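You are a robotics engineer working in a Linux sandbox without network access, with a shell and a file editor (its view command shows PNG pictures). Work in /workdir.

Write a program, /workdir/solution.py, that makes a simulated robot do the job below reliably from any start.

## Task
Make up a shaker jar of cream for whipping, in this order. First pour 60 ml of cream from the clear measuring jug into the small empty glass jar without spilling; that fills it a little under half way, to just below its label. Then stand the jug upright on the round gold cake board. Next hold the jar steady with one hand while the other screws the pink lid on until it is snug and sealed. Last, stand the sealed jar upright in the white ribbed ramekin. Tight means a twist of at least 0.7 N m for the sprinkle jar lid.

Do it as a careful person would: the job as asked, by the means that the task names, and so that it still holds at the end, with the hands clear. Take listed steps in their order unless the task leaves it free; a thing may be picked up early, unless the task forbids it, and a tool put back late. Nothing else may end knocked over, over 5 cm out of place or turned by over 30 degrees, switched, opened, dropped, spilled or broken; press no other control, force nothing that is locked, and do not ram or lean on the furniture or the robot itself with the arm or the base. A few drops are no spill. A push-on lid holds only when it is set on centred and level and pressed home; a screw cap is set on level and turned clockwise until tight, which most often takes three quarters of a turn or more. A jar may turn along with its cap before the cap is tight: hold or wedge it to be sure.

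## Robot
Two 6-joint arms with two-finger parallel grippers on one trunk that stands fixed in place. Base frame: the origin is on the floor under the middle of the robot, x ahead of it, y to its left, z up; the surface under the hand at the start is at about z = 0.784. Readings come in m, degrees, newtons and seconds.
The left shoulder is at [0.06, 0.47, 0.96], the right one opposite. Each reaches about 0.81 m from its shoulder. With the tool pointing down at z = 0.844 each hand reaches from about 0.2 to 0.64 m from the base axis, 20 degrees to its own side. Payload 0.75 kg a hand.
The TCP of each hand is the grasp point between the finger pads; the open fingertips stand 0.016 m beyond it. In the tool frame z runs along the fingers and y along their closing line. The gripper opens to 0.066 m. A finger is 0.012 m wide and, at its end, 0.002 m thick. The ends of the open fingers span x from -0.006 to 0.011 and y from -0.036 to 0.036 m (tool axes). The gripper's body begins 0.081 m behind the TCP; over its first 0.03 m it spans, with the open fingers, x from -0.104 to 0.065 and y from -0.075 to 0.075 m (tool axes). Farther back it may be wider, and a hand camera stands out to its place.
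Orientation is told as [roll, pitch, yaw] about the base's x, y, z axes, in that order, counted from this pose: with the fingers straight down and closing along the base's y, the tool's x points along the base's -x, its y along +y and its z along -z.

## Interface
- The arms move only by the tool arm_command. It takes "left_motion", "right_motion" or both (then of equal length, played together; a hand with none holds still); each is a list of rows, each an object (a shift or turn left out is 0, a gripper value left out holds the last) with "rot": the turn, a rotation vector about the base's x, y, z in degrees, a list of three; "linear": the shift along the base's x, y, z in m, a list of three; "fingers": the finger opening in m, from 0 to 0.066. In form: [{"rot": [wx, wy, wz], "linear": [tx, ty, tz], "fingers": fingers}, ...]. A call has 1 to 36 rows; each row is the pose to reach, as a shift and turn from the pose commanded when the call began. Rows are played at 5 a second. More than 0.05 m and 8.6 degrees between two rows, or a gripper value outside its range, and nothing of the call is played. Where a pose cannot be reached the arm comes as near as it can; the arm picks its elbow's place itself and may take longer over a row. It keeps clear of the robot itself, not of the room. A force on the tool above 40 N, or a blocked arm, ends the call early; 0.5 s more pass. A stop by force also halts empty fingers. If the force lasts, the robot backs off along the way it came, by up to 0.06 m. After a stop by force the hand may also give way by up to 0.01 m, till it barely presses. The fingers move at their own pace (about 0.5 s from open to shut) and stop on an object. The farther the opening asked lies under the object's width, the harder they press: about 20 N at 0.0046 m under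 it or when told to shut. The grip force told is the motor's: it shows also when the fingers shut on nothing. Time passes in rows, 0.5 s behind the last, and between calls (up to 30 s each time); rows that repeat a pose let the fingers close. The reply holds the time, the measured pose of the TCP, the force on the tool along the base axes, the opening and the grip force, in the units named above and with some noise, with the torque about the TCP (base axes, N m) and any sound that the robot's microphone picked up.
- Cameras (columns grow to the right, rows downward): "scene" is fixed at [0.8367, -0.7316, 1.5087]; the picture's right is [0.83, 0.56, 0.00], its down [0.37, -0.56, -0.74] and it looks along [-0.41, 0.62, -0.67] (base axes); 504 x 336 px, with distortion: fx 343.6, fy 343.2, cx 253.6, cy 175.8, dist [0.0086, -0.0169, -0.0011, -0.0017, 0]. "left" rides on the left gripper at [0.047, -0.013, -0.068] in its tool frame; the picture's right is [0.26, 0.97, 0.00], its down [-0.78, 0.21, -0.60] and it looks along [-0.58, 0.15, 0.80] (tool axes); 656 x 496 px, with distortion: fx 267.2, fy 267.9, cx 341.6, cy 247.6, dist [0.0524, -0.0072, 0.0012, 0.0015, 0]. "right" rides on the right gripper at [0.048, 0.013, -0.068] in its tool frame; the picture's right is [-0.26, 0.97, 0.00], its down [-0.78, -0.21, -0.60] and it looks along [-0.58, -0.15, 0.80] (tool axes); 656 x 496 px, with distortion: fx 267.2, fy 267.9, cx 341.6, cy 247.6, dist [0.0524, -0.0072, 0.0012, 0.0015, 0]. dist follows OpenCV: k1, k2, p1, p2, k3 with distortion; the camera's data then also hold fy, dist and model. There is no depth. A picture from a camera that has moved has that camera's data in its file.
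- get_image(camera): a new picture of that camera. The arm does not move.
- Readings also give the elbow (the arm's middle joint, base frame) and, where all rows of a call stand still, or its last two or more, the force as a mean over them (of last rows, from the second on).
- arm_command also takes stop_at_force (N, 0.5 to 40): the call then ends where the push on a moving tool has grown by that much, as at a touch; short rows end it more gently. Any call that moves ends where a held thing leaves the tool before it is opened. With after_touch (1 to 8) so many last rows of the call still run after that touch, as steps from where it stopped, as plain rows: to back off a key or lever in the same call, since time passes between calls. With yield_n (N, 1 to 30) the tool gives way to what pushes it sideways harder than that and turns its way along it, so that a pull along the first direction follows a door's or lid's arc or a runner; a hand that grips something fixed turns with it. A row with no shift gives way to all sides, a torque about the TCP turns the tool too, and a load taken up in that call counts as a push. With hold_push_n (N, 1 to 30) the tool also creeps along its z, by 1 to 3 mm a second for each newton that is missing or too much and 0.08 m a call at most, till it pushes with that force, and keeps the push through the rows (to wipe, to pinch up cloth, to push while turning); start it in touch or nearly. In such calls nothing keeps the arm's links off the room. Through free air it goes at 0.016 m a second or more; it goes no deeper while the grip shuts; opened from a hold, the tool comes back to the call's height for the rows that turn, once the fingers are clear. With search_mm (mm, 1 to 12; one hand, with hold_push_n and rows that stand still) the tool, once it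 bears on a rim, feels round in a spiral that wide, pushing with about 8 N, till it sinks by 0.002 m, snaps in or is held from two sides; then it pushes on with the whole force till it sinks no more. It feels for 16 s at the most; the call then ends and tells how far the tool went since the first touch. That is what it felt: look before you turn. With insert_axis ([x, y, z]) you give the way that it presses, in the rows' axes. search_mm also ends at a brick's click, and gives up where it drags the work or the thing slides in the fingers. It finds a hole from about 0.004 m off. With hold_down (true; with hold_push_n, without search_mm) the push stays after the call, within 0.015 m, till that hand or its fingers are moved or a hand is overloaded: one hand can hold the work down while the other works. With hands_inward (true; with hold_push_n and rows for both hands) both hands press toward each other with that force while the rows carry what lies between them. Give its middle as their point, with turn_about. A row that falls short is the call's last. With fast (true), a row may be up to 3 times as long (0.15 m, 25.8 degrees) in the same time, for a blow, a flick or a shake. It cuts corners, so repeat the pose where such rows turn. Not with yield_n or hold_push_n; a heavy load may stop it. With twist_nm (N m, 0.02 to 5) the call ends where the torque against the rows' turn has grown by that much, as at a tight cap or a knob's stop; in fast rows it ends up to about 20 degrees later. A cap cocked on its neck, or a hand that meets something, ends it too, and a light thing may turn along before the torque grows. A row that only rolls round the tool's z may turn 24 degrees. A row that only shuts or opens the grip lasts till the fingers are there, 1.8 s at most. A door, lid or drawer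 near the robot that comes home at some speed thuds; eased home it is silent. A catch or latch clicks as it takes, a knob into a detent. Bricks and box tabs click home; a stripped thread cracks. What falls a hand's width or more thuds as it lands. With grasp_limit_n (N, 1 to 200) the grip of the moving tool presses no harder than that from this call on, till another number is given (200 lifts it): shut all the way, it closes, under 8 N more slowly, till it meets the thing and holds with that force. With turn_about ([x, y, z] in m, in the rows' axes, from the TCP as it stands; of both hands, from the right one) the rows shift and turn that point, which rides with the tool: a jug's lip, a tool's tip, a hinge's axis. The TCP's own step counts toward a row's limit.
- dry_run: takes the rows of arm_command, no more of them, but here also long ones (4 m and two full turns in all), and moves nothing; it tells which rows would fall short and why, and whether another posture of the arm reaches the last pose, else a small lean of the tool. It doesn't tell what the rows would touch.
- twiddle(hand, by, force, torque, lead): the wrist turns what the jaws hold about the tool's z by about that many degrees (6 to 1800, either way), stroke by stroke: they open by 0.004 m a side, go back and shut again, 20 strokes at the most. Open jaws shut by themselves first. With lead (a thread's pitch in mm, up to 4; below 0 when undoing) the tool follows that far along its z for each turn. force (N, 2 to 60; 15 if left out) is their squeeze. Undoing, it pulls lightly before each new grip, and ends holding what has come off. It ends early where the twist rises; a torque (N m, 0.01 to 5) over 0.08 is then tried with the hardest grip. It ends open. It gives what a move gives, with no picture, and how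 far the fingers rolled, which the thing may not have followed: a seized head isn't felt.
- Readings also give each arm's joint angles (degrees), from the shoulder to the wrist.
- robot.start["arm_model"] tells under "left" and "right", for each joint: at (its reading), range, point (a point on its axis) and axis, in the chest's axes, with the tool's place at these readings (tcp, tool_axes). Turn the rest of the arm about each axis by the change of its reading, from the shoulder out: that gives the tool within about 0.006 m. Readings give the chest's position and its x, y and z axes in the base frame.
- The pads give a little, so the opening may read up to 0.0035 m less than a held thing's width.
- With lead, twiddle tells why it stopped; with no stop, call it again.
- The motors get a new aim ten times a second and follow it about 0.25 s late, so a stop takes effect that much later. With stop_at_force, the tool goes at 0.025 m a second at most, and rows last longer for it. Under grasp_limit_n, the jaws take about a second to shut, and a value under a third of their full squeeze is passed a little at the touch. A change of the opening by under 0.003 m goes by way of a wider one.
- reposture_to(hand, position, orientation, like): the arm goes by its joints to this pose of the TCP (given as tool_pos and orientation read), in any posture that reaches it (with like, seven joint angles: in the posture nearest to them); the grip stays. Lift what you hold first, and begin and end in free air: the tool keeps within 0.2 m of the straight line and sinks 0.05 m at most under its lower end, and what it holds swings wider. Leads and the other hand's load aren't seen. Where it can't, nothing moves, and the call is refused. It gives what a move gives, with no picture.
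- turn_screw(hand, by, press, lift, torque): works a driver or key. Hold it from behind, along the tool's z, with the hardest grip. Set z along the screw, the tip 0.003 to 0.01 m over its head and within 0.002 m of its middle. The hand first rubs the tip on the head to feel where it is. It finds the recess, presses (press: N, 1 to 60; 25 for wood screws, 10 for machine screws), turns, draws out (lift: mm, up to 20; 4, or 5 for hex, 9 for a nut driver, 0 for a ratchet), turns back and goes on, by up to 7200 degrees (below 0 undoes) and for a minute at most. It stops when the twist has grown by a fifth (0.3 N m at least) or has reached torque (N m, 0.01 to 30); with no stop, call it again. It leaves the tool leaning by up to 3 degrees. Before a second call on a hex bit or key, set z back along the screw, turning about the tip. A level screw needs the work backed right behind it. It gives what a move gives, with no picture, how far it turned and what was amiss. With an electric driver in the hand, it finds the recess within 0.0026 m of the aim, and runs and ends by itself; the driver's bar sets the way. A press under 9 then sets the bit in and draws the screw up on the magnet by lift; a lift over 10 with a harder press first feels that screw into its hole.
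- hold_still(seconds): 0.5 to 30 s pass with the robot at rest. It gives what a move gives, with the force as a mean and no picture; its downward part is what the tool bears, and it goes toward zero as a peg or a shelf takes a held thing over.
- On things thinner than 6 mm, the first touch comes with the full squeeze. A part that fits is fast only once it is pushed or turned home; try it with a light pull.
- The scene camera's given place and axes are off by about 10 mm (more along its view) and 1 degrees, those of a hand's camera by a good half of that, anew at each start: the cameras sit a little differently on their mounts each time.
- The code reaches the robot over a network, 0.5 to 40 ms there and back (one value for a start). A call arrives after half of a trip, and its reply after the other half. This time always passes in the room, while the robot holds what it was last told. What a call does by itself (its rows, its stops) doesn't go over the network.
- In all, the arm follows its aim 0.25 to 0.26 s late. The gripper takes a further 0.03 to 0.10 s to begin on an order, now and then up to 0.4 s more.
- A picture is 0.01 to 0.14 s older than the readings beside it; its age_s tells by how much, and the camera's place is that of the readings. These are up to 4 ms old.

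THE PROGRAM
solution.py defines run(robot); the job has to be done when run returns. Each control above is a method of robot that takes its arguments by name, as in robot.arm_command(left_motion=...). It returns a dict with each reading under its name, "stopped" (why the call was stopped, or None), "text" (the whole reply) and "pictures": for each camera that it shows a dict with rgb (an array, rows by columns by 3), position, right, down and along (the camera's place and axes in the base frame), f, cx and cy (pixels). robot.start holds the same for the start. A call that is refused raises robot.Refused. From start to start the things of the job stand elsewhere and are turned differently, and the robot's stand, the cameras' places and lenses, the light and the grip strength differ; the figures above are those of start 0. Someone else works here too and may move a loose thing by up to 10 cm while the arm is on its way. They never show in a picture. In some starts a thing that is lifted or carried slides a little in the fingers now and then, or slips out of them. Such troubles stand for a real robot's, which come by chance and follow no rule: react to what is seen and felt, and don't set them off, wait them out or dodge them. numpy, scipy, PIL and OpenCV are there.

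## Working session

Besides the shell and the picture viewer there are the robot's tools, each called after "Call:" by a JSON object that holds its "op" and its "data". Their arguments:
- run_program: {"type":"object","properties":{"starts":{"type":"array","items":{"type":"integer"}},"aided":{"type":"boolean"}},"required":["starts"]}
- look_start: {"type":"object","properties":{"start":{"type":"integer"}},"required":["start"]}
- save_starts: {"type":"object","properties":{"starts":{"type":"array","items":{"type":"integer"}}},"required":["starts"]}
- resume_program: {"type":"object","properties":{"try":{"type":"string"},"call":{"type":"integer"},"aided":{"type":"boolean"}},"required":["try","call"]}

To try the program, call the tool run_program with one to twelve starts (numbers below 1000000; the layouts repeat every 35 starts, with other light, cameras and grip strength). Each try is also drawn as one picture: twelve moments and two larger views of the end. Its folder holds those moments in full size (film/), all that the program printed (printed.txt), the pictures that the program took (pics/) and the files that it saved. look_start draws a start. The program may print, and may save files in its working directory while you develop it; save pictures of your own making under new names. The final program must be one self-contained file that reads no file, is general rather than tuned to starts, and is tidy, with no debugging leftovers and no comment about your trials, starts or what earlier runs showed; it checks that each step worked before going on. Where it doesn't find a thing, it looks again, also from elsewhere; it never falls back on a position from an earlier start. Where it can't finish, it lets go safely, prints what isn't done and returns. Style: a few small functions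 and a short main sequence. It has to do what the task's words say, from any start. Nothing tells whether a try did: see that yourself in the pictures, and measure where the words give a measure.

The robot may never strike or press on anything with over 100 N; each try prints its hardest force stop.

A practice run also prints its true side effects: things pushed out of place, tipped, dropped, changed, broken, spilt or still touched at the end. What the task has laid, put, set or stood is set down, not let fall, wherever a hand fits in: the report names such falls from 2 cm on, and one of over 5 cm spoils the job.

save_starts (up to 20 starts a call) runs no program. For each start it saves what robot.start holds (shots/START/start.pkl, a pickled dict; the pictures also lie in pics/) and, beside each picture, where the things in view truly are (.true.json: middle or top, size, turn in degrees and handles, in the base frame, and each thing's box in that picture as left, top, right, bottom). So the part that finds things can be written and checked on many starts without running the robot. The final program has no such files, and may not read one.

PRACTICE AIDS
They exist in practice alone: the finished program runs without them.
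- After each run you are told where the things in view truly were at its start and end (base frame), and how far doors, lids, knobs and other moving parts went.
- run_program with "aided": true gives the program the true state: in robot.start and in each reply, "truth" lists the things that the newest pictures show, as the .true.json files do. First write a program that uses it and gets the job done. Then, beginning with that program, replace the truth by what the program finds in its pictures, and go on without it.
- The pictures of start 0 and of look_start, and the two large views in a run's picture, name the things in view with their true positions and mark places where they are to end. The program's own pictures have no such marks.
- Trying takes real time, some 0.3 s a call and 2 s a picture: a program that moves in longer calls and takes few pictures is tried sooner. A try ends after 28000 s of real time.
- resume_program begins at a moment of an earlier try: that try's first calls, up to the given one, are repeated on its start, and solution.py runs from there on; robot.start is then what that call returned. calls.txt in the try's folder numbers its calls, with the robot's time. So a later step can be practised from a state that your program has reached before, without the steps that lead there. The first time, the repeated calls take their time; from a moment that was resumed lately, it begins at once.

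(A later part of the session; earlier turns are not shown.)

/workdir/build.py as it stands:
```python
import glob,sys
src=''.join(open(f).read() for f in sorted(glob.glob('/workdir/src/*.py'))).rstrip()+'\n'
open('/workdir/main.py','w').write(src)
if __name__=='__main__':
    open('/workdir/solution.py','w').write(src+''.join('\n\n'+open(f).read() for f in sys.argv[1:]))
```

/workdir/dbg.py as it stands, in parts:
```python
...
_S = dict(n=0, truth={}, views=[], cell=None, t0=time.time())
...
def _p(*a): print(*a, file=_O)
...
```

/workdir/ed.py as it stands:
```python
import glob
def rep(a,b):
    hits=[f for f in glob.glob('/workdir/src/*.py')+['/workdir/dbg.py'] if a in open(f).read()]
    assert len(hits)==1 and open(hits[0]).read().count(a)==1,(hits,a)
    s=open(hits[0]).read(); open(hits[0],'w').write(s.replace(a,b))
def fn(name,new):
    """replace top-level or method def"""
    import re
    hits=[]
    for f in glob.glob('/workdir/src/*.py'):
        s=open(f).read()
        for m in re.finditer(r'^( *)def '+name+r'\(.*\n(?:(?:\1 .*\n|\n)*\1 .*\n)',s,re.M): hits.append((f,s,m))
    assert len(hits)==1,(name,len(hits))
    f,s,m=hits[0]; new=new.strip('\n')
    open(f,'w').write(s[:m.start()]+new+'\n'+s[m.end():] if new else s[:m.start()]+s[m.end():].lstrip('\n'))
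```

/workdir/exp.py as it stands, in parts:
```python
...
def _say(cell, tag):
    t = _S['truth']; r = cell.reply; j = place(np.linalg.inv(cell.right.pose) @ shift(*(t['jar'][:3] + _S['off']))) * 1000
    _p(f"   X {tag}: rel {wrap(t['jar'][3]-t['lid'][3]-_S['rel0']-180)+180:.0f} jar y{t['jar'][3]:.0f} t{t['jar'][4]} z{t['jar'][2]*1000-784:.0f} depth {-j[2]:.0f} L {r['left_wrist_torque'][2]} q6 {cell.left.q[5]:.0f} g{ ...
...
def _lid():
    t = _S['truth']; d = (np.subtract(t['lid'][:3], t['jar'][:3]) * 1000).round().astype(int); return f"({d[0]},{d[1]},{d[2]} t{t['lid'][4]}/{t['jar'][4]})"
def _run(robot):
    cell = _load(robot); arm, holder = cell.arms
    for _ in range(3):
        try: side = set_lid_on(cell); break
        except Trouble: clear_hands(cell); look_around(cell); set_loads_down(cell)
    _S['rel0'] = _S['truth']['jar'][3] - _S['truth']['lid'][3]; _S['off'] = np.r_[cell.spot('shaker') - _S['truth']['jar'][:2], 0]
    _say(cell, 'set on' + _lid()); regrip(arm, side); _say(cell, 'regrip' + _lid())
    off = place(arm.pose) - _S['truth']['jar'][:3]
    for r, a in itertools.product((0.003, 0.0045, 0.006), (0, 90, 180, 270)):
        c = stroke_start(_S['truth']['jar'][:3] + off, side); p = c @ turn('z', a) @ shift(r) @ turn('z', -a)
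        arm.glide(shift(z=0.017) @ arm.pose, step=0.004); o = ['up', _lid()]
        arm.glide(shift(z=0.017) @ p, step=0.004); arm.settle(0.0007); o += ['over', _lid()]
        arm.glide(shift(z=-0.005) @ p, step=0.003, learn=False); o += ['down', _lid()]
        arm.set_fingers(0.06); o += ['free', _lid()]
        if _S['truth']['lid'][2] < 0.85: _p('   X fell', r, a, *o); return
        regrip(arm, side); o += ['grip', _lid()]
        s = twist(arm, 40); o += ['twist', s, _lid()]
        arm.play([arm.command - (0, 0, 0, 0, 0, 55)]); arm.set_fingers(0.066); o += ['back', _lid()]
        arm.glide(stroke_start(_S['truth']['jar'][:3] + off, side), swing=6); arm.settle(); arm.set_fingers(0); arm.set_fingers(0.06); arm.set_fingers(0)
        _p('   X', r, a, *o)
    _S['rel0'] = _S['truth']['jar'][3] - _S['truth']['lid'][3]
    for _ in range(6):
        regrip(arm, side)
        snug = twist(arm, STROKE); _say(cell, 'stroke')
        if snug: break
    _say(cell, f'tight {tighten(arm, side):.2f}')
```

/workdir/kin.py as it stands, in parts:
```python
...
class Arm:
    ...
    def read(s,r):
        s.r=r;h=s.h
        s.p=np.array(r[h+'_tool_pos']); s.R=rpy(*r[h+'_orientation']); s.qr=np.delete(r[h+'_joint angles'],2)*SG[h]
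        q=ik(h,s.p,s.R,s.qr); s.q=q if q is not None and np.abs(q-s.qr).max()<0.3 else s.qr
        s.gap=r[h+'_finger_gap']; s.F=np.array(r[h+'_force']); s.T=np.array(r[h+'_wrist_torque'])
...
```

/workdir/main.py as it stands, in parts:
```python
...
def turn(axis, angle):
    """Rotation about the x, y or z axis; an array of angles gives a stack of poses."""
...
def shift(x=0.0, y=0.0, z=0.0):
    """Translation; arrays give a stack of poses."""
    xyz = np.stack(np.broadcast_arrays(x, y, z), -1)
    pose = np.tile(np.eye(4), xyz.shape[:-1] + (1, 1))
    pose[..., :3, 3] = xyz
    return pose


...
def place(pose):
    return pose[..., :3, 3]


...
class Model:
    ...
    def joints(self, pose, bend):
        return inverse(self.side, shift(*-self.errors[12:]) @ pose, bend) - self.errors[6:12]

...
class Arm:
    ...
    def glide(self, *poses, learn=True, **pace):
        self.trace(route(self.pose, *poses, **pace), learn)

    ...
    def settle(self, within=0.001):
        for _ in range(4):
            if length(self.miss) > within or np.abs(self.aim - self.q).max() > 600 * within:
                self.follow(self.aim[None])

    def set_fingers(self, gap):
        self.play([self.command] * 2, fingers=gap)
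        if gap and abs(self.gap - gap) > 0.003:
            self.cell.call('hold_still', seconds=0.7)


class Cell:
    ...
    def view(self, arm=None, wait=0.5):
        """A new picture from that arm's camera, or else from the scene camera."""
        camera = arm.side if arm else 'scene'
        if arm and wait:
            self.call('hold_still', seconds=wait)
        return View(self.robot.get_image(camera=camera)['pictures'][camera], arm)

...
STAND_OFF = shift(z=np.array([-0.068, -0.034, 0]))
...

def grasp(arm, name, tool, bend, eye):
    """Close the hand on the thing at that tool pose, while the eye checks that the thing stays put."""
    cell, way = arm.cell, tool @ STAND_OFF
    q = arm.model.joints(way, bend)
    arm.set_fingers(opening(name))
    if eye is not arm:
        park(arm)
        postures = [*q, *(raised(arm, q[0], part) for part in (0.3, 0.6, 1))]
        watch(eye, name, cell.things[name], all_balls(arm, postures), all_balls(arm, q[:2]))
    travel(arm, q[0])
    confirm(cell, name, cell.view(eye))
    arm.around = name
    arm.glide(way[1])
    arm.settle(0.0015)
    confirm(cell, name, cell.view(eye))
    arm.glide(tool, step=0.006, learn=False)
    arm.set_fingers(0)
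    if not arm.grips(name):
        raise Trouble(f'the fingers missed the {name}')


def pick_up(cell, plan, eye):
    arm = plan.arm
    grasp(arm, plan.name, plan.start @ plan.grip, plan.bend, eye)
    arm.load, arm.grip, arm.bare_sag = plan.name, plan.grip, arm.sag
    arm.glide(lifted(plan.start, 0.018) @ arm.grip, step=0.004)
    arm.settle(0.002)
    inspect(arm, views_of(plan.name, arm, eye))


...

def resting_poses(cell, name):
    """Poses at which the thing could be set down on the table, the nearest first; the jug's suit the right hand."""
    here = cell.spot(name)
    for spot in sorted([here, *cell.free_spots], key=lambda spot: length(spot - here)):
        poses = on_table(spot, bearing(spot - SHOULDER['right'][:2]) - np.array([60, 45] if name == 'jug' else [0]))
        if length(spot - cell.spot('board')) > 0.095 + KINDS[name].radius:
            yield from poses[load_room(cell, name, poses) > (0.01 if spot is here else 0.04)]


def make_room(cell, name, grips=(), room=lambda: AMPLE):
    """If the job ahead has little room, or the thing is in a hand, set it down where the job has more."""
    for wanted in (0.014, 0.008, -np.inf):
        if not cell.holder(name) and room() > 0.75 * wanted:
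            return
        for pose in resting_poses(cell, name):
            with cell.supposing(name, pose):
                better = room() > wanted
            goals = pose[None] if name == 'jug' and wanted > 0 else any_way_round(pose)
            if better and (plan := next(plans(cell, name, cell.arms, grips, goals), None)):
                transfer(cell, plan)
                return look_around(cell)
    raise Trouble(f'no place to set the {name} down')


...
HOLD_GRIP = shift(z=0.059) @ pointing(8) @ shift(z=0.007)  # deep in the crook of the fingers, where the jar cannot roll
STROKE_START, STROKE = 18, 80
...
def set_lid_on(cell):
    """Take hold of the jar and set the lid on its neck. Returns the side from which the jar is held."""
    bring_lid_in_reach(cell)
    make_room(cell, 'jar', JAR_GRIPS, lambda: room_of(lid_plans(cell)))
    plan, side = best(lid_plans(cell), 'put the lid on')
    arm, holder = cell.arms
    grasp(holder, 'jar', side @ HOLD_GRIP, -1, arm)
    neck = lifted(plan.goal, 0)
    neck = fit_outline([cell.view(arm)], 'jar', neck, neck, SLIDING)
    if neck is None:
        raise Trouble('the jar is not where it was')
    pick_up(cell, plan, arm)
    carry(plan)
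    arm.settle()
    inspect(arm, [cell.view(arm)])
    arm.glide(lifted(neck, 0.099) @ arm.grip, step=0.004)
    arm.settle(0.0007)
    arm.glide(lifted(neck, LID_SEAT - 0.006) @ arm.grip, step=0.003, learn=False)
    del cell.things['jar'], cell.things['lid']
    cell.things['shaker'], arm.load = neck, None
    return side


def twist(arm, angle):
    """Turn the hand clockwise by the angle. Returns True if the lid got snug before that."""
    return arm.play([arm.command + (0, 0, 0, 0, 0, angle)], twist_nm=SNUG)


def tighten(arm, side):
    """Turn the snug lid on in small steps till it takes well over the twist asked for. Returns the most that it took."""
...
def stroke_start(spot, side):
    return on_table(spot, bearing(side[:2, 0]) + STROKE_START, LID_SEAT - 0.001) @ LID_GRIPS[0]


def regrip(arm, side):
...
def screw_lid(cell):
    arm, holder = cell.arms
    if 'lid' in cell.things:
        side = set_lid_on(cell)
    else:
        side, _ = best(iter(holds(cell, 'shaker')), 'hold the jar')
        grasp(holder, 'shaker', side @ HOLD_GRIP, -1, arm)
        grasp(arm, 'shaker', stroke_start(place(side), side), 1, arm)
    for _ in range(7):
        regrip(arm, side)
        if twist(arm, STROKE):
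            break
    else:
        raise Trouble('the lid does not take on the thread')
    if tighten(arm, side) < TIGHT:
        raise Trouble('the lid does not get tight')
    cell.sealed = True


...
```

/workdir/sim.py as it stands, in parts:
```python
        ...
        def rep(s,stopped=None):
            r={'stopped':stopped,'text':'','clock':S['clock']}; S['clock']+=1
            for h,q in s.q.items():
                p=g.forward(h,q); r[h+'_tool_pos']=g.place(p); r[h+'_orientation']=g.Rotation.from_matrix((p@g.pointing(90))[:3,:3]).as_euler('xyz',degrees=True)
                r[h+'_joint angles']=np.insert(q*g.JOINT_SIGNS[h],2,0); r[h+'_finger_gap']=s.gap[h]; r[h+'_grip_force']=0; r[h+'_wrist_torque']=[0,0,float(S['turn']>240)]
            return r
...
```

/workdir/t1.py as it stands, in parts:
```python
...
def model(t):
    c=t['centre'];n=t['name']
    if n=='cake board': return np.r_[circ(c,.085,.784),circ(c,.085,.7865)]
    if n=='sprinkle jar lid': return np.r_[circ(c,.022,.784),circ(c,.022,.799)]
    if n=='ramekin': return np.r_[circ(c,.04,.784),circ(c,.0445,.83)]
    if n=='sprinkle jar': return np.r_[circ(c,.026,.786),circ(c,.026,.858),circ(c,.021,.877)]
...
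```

```bash
cd /workdir && cat > e1.py <<'E'
from ed import *
rep("def resting_poses(cell, name):","def resting_poses(cell, name, margin):")
rep("> (0.01 if spot is here else 0.04)]","> (0.01 if spot is here else margin)]")
rep("    for wanted in (0.014, 0.008, -np.inf):","    for wanted, margin in ((0.014, 0.04), (0.007, 0.015), (-np.inf, 0.015)):")
rep("for pose in resting_poses(cell, name):","for pose in resting_poses(cell, name, margin):")
rep('''def grasp(arm, name, tool, bend, eye):
    """Close the hand on the thing at that tool pose, while the eye checks that the thing stays put."""
    cell, way = arm.cell, tool @ STAND_OFF
    q = arm.model.joints(way, bend)
''','''def grasp(arm, name, way, bend, eye):
    """Approach the thing through three tool poses and close the hand, while the eye checks that the thing stays put."""
    cell, q = arm.cell, arm.model.joints(way, bend)
''')
rep("    arm.glide(tool, step=0.006, learn=False)","    arm.glide(way[2], step=0.006, learn=False)")
rep("plan.start @ plan.grip, plan.bend, eye)","plan.start @ plan.grip @ STAND_OFF, plan.bend, eye)")
rep("grasp(holder, 'jar', side @ HOLD_GRIP, -1, arm)","grasp(holder, 'jar', side @ HOLD_GRIP @ STAND_OFF, -1, arm)")
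rep("grasp(holder, 'shaker', side @ HOLD_GRIP, -1, arm)","grasp(holder, 'shaker', side @ HOLD_GRIP @ STAND_OFF, -1, arm)")
rep("stroke_start(place(side), side), 1, arm)","shift(z=np.array([0.028, 0.02, 0])) @ stroke_start(place(side), side), 1, arm)")
s=open('/workdir/exp.py').read()
s=s[:s.index("    for r, a in itertools.product")]+'''    cell.view(arm); cell.view(holder, 0)
    for r, a in itertools.product((0.003, 0.0045), (0, 90, 180, 270)):
        c = stroke_start(_S['truth']['jar'][:3] + off, side); p = c @ turn('z', a) @ shift(r) @ turn('z', -a); o = []
        arm.glide(shift(z=0.017) @ arm.pose, shift(z=0.017) @ p, step=0.004); arm.settle(0.0007); cell.view(arm); cell.view(holder, 0); o += ['over', _S['n'], _lid()]
        arm.glide(shift(z=-0.005) @ p, step=0.003, learn=False); o += ['down', _lid(), f'{place(arm.pose)[2]*1000-784:.1f}']
        arm.set_fingers(0.06); cell.view(arm, 0); cell.view(holder, 0); o += ['free', _S['n'], _lid()]
        if _S['truth']['lid'][2] < 0.85: _p('   X fell', r, a, *o); return
        regrip(arm, side)
        if _S['truth']['lid'][4] > 3:
            arm.glide(shift(z=0.012) @ arm.pose, shift(z=0.012) @ c, step=0.004); arm.settle(0.0007); arm.glide(shift(z=-0.005) @ c, step=0.003, learn=False); regrip(arm, side); o += ['reset', _lid()]
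        _p('   X', r, a, *o)
    _S['rel0'] = _S['truth']['jar'][3] - _S['truth']['lid'][3]
    for _ in range(6):
        regrip(arm, side)
        snug = twist(arm, STROKE); _say(cell, 'stroke')
        if snug: break
    _say(cell, f'tight {tighten(arm, side):.2f}')
'''
open('/workdir/exp.py','w').write(s)
E
python e1.py; python build.py dbg.py exp.py; python sim.py 2 "[7,22]" v | cut -c1-200
```

```text
ok  7 474 7s jug,jug,jug,jar,lid,shaker <jar> the jar is not where it was. 
ok  22 326 5s jug,jug,lid,shaker <ramekin> 
2 of 2
```

Call:
{"op": "run_program", "data": {"starts": [27,0], "aided": true}}

```text
start 27: the program ran to its end; ended at 183 s after 142 calls; force stops 0; side effects: bead jar is still touched; picture: runs/025_start27/film.png
truly, at the start (base frame, m): measuring jug middle [0.4, -0.224, 0.856], turned -24.0 degrees; sprinkle jar middle [0.322, 0.076, 0.83], turned 126.0 degrees; cake board middle [0.695, -0.175, 0.785], turned -143.0 degrees; ramekin middle [0.604, 0.156, 0.807], turned -170.0 degrees; sprinkle jar lid middle [0.438, 0.1, 0.791], turned -90.0 degrees; bundled apron middle [0.368, 0.402, 0.844], turned -82.0 degrees; bundled apron middle [0.37, 0.415, 0.806], turned -90.0 degrees
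truly, at the end (base frame, m): measuring jug middle [0.4, -0.224, 0.856], turned -24.0 degrees; sprinkle jar middle [0.323, 0.076, 0.83], turned 125.0 degrees; cake board middle [0.695, -0.175, 0.785], turned -143.0 degrees; ramekin middle [0.604, 0.156, 0.807], turned -170.0 degrees; sprinkle jar lid middle [0.369, 0.243, 0.805], turned -74.0 degrees; bundled apron middle [0.368, 0.402, 0.844], turned -82.0 degrees; bundled apron middle [0.37, 0.415, 0.806], turned -90.0 degrees; candle cup middle [0.718, 0.0, 0.806], turned -90.0 degrees

start 0: the program ran to its end; ended at 408 s after 301 calls; force stops 0; side effects: bead jar is still touched; picture: runs/025_start0/film.png
truly, at the start (base frame, m): measuring jug middle [0.352, -0.231, 0.856], turned 57.0 degrees; sprinkle jar middle [0.542, -0.04, 0.83], turned 31.0 degrees; cake board middle [0.677, -0.231, 0.785], turned -110.0 degrees; ramekin middle [0.612, 0.192, 0.807], turned 134.0 degrees; sprinkle jar lid middle [0.462, 0.15, 0.791], turned -90.0 degrees; bundled apron middle [0.368, 0.452, 0.844], turned -82.0 degrees
truly, at the end (base frame, m): measuring jug middle [0.352, -0.231, 0.856], turned 57.0 degrees; sprinkle jar middle [0.421, 0.048, 0.833], turned 39.0 degrees; cake board middle [0.677, -0.231, 0.785], turned -110.0 degrees; ramekin middle [0.612, 0.192, 0.807], turned 134.0 degrees; sprinkle jar lid middle [0.533, 0.183, 0.807], turned 158.0 degrees; candle cup middle [0.742, 0.05, 0.806], turned -90.0 degrees; bundled apron middle [0.368, 0.452, 0.844], turned -82.0 degrees; bundled apron middle [0.37, 0.465, 0.806], turned -90.0 degrees
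```

```bash
cd /workdir; for s in 27 0; do grep " X \|TROUB\|END" runs/025_start$s/o.txt | grep -v reposture | cut -c1-170; done
```

```text
   X set on(0,0,45 t0/0): rel 0 jar y125 t0 z46 depth 7 L -0.05 q6 -146 g42.9 R -0.09 g46.4 29N
   X regrip(0,0,46 t0/0): rel 0 jar y125 t0 z46 depth 8 L 0.02 q6 -146 g42.5 R 0.09 g46.4 29N
   X 0.003 0 over 85 (0,-4,62 t0/0) down (1,-7,51 t11/0) 105.2 free 89 (1,-8,48 t32/0) reset (1,-4,49 t26/2)
   X 0.003 90 over 116 (-3,-2,64 t26/2) down (1,-4,48 t25/2) 100.6 free 120 (0,-4,48 t25/2) reset (0,-3,49 t25/2)
   X fell 0.003 180 over 138 (0,2,67 t25/2) down (0,5,52 t11/0) 101.4 free 142 (46,167,-25 t51/0)
END 142 real 390s {'jug': (0.4, -0.224, 0.856, -24.0, 0), 'jar': (0.323, 0.076, 0.83, 125.0, 0), 'board': (0.695, -0.175, 0.785, -143.0, 0), 'ramekin': (0.604, 0.156, 0.8
   X set on(0,-1,47 t5/0): rel 0 jar y41 t0 z46 depth 6 L 0.01 q6 -113 g42.9 R -0.02 g47.3 20N
   X regrip(0,0,46 t1/1): rel 0 jar y41 t1 z47 depth 7 L 0.04 q6 -113 g42.7 R 0.11 g47.3 20N
   X 0.003 0 over 149 (-2,-4,61 t1/1) down (-1,-3,48 t20/0) 101.2 free 153 (-1,-3,47 t20/0) reset (3,-1,48 t22/1)
   X 0.003 90 over 176 (2,-2,60 t22/2) down (2,0,59 t21/1) 110.4 free 180 (3,0,48 t22/1) reset (3,1,48 t25/1)
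   X 0.003 180 over 206 (4,1,50 t25/1) down (5,3,48 t26/2) 104.4 free 210 (6,2,48 t27/2) reset (5,2,48 t24/2)
   X 0.003 270 over 238 (7,3,62 t22/10) down (7,3,47 t13/10) 102.6 free 242 (6,5,44 t10/10) reset (6,6,47 t10/10)
   X 0.0045 0 over 268 (1,3,61 t10/10) down (4,2,51 t3/11) 105.0 free 272 (3,2,48 t16/11) reset (5,4,46 t9/9)
   X fell 0.0045 90 over 297 (-1,10,55 t12/9) down (0,8,53 t8/10) 112.9 free 301 (111,133,-26 t107/10)
END 301 real 858s {'jug': (0.352, -0.231, 0.856, 57.0, 0), 'jar': (0.421, 0.048, 0.833, 39.0, 10), 'board': (0.677, -0.231, 0.785, -110.0, 0), 'ramekin': (0.612, 0.192, 0
```

```bash
cd /workdir && ls && wc -l src/* && cat src/j_screw.py && cat src/k_main.py
```

```text
__pycache__
ba.py
build.py
d.py
dbg.py
dev.py
e1.py
ed.py
exp.py
fake.py
kfit.py
kfit2.py
kin.py
lay.py
main.py
mont.py
pics
pnp.py
rect.py
runs
sc.sh
sh.py
shots
sim.py
sims.sh
slide.py
solution.py
src
start0
t1.py
t10.py
t11.py
t12.py
t13.py
t14.py
t15.py
t15b.py
t16.py
t17.py
t18.py
t2.py
t3.py
t4.py
t5.py
t6.py
t7.py
t8.py
t9.py
tmp
  144 src/a_geometry.py
   57 src/b_view.py
  216 src/c_find.py
   76 src/d_calib.py
  185 src/e_arm.py
  131 src/f_plan.py
  128 src/g_look.py
  204 src/h_move.py
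  119 src/i_pour.py
  113 src/j_screw.py
   56 src/k_main.py
 1429 total
# ---------------------------------------------------------------- screwing the lid on

HOLD_GRIP = shift(z=0.059) @ pointing(8) @ shift(z=0.007)  # deep in the crook of the fingers, where the jar cannot roll
STROKE_START, STROKE = 18, 80
LID_HOVER, LID_SEAT = 0.112, 0.0835
SNUG, TIGHT, WRIST_FRICTION = 0.25, 0.7, 0.1


def holds(cell, name):
    """Sides from which the right hand can hold the jar while the left turns its lid, each with its room to spare."""
    sides = any_way_round(on_table(cell.spot(name)))
    strokes = sides[:, None] @ shift(z=LID_HOVER) @ turn('z', STROKE_START - STROKE * np.arange(3) / 2)
    room = np.minimum(rate(cell.right, (sides @ HOLD_GRIP)[:, None] @ STAND_OFF, -1, cell.posts([name])),
                      rate(cell.left, strokes @ LID_GRIPS[0], 1, cell.posts([name]), swung=False))
    return [(sides[i], room[i]) for i in np.argsort(-room) if room[i] > ENOUGH]


def lid_plans(cell):
    """Ways to bring the lid over the jar, each with the side from which the jar is held."""
    for side, room in holds(cell, 'jar'):
        holder = swept(cell.right, side @ HOLD_GRIP, -1) - (0, 0, 0, 0.024)
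        goal = side @ shift(z=LID_HOVER) @ turn('z', [[STROKE_START]])
        for plan in itertools.islice(plans(cell, 'lid', [cell.left], LID_GRIPS[:1], goal, holder), 1):
            yield plan._replace(room=min(room, plan.room)), side


def lid_room(cell):
    with cell.supposing('jug', on_table(cell.spot('board'), -45)):
        return room_of(lid_plans(cell))


def bring_lid_in_reach(cell):
    make_room(cell, 'lid', LID_GRIPS, lambda: take_room(cell.left, 'lid', LID_GRIPS[0], 1)[1].max())


def set_lid_on(cell):
    """Take hold of the jar and set the lid on its neck. Returns the side from which the jar is held."""
    bring_lid_in_reach(cell)
    make_room(cell, 'jar', JAR_GRIPS, lambda: room_of(lid_plans(cell)))
    plan, side = best(lid_plans(cell), 'put the lid on')
    arm, holder = cell.arms
    grasp(holder, 'jar', side @ HOLD_GRIP @ STAND_OFF, -1, arm)
    neck = lifted(plan.goal, 0)
    neck = fit_outline([cell.view(arm)], 'jar', neck, neck, SLIDING)
    if neck is None:
        raise Trouble('the jar is not where it was')
    pick_up(cell, plan, arm)
    carry(plan)
    arm.settle()
    inspect(arm, [cell.view(arm)])
    arm.glide(lifted(neck, 0.099) @ arm.grip, step=0.004)
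    arm.settle(0.0007)
    arm.glide(lifted(neck, LID_SEAT - 0.006) @ arm.grip, step=0.003, learn=False)
    del cell.things['jar'], cell.things['lid']
    cell.things['shaker'], arm.load = neck, None
    return side


def twist(arm, angle):
    """Turn the hand clockwise by the angle. Returns True if the lid got snug before that."""
    return arm.play([arm.command + (0, 0, 0, 0, 0, angle)], twist_nm=SNUG)


def tighten(arm, side):
    """Turn the snug lid on in small steps till it takes well over the twist asked for. Returns the most that it took."""
    most = 0
    for step in range(32):
        if step % 8 == 0:
            regrip(arm, side)
        arm.play([arm.command + (0, 0, 0, 0, 0, 4)])
        most = max(most, arm.reading('wrist_torque')[2] - WRIST_FRICTION)
        if most > 1.2 * TIGHT:
            break
    return most


def stroke_start(spot, side):
    return on_table(spot, bearing(side[:2, 0]) + STROKE_START, LID_SEAT - 0.001) @ LID_GRIPS[0]


def regrip(arm, side):
    start = stroke_start(place(arm.pose), side)
    arm.set_fingers(0.06)
    arm.glide(start, swing=6)
    arm.settle()
    arm.set_fingers(0)
    if not arm.grips('lid'):
        raise Trouble('the fingers missed the lid')


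def screw_lid(cell):
    arm, holder = cell.arms
    if 'lid' in cell.things:
        side = set_lid_on(cell)
    else:
        side, _ = best(iter(holds(cell, 'shaker')), 'hold the jar')
        grasp(holder, 'shaker', side @ HOLD_GRIP @ STAND_OFF, -1, arm)
        grasp(arm, 'shaker', shift(z=np.array([0.028, 0.02, 0])) @ stroke_start(place(side), side), 1, arm)
    for _ in range(7):
        regrip(arm, side)
        if twist(arm, STROKE):
            break
    else:
        raise Trouble('the lid does not take on the thread')
    if tighten(arm, side) < TIGHT:
        raise Trouble('the lid does not get tight')
    cell.sealed = True


def seat_jar(cell):
    stand(cell, 'shaker', SHAKER_GRIPS, 'ramekin')


# ---------------------------------------------------------------- the job

def is_filled(cell):
    return cell.level > FILL_LEVEL - 0.003


def stands_on(name, base, cell):
    return not cell.holder(name) and length(cell.spot(name) - cell.spot(base)) < SEATS[base][0] / 2


Step = namedtuple('Step', 'words load do done')
STEPS = (Step('pour the cream into the jar', 'jug', pour_cream, is_filled),
         Step('stand the jug on the cake board', 'jug', park_jug, partial(stands_on, 'jug', 'board')),
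         Step('screw the lid on', None, screw_lid, lambda cell: cell.sealed),
         Step('stand the jar in the ramekin', 'shaker', seat_jar, partial(stands_on, 'shaker', 'ramekin')))
ROUNDS = 14


def clear_hands(cell):
    """Open the hands that carry nothing and take them out of the way, the upper one first."""
    for arm in sorted(cell.arms, key=lambda arm: -place(arm.pose)[2]):
        if arm.around and not (arm.load and arm.grips(arm.load)):
            let_go(arm)
        if cell.calibrated and arm.load in (None, 'lid'):
            park(arm)


def set_loads_down(cell, but=None):
    for name in {arm.load for arm in cell.arms} - {None, but}:
        make_room(cell, name)


def give_up(cell, steps):
    for tidy in (clear_hands, set_loads_down):
        with suppress(Trouble):
            tidy(cell)
    print('Not done:', '; '.join(step.words for step in steps))


def run(robot):
    cell, steps, sure = Cell(robot), STEPS, False
    for _ in range(ROUNDS):
        try:
            if not sure:
                clear_hands(cell)
                look_around(cell)
            steps = list(itertools.dropwhile(lambda step: step.done(cell), STEPS))
            if not steps:
                return print('The sealed jar of cream stands in the ramekin, and the jug on the cake board.')
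            set_loads_down(cell, but=steps[0].load)
            steps[0].do(cell)
            sure = cell.holder('jug')
        except Trouble as trouble:
            print(f'Looking again: {trouble}.')
            sure = False
    give_up(cell, steps)
```

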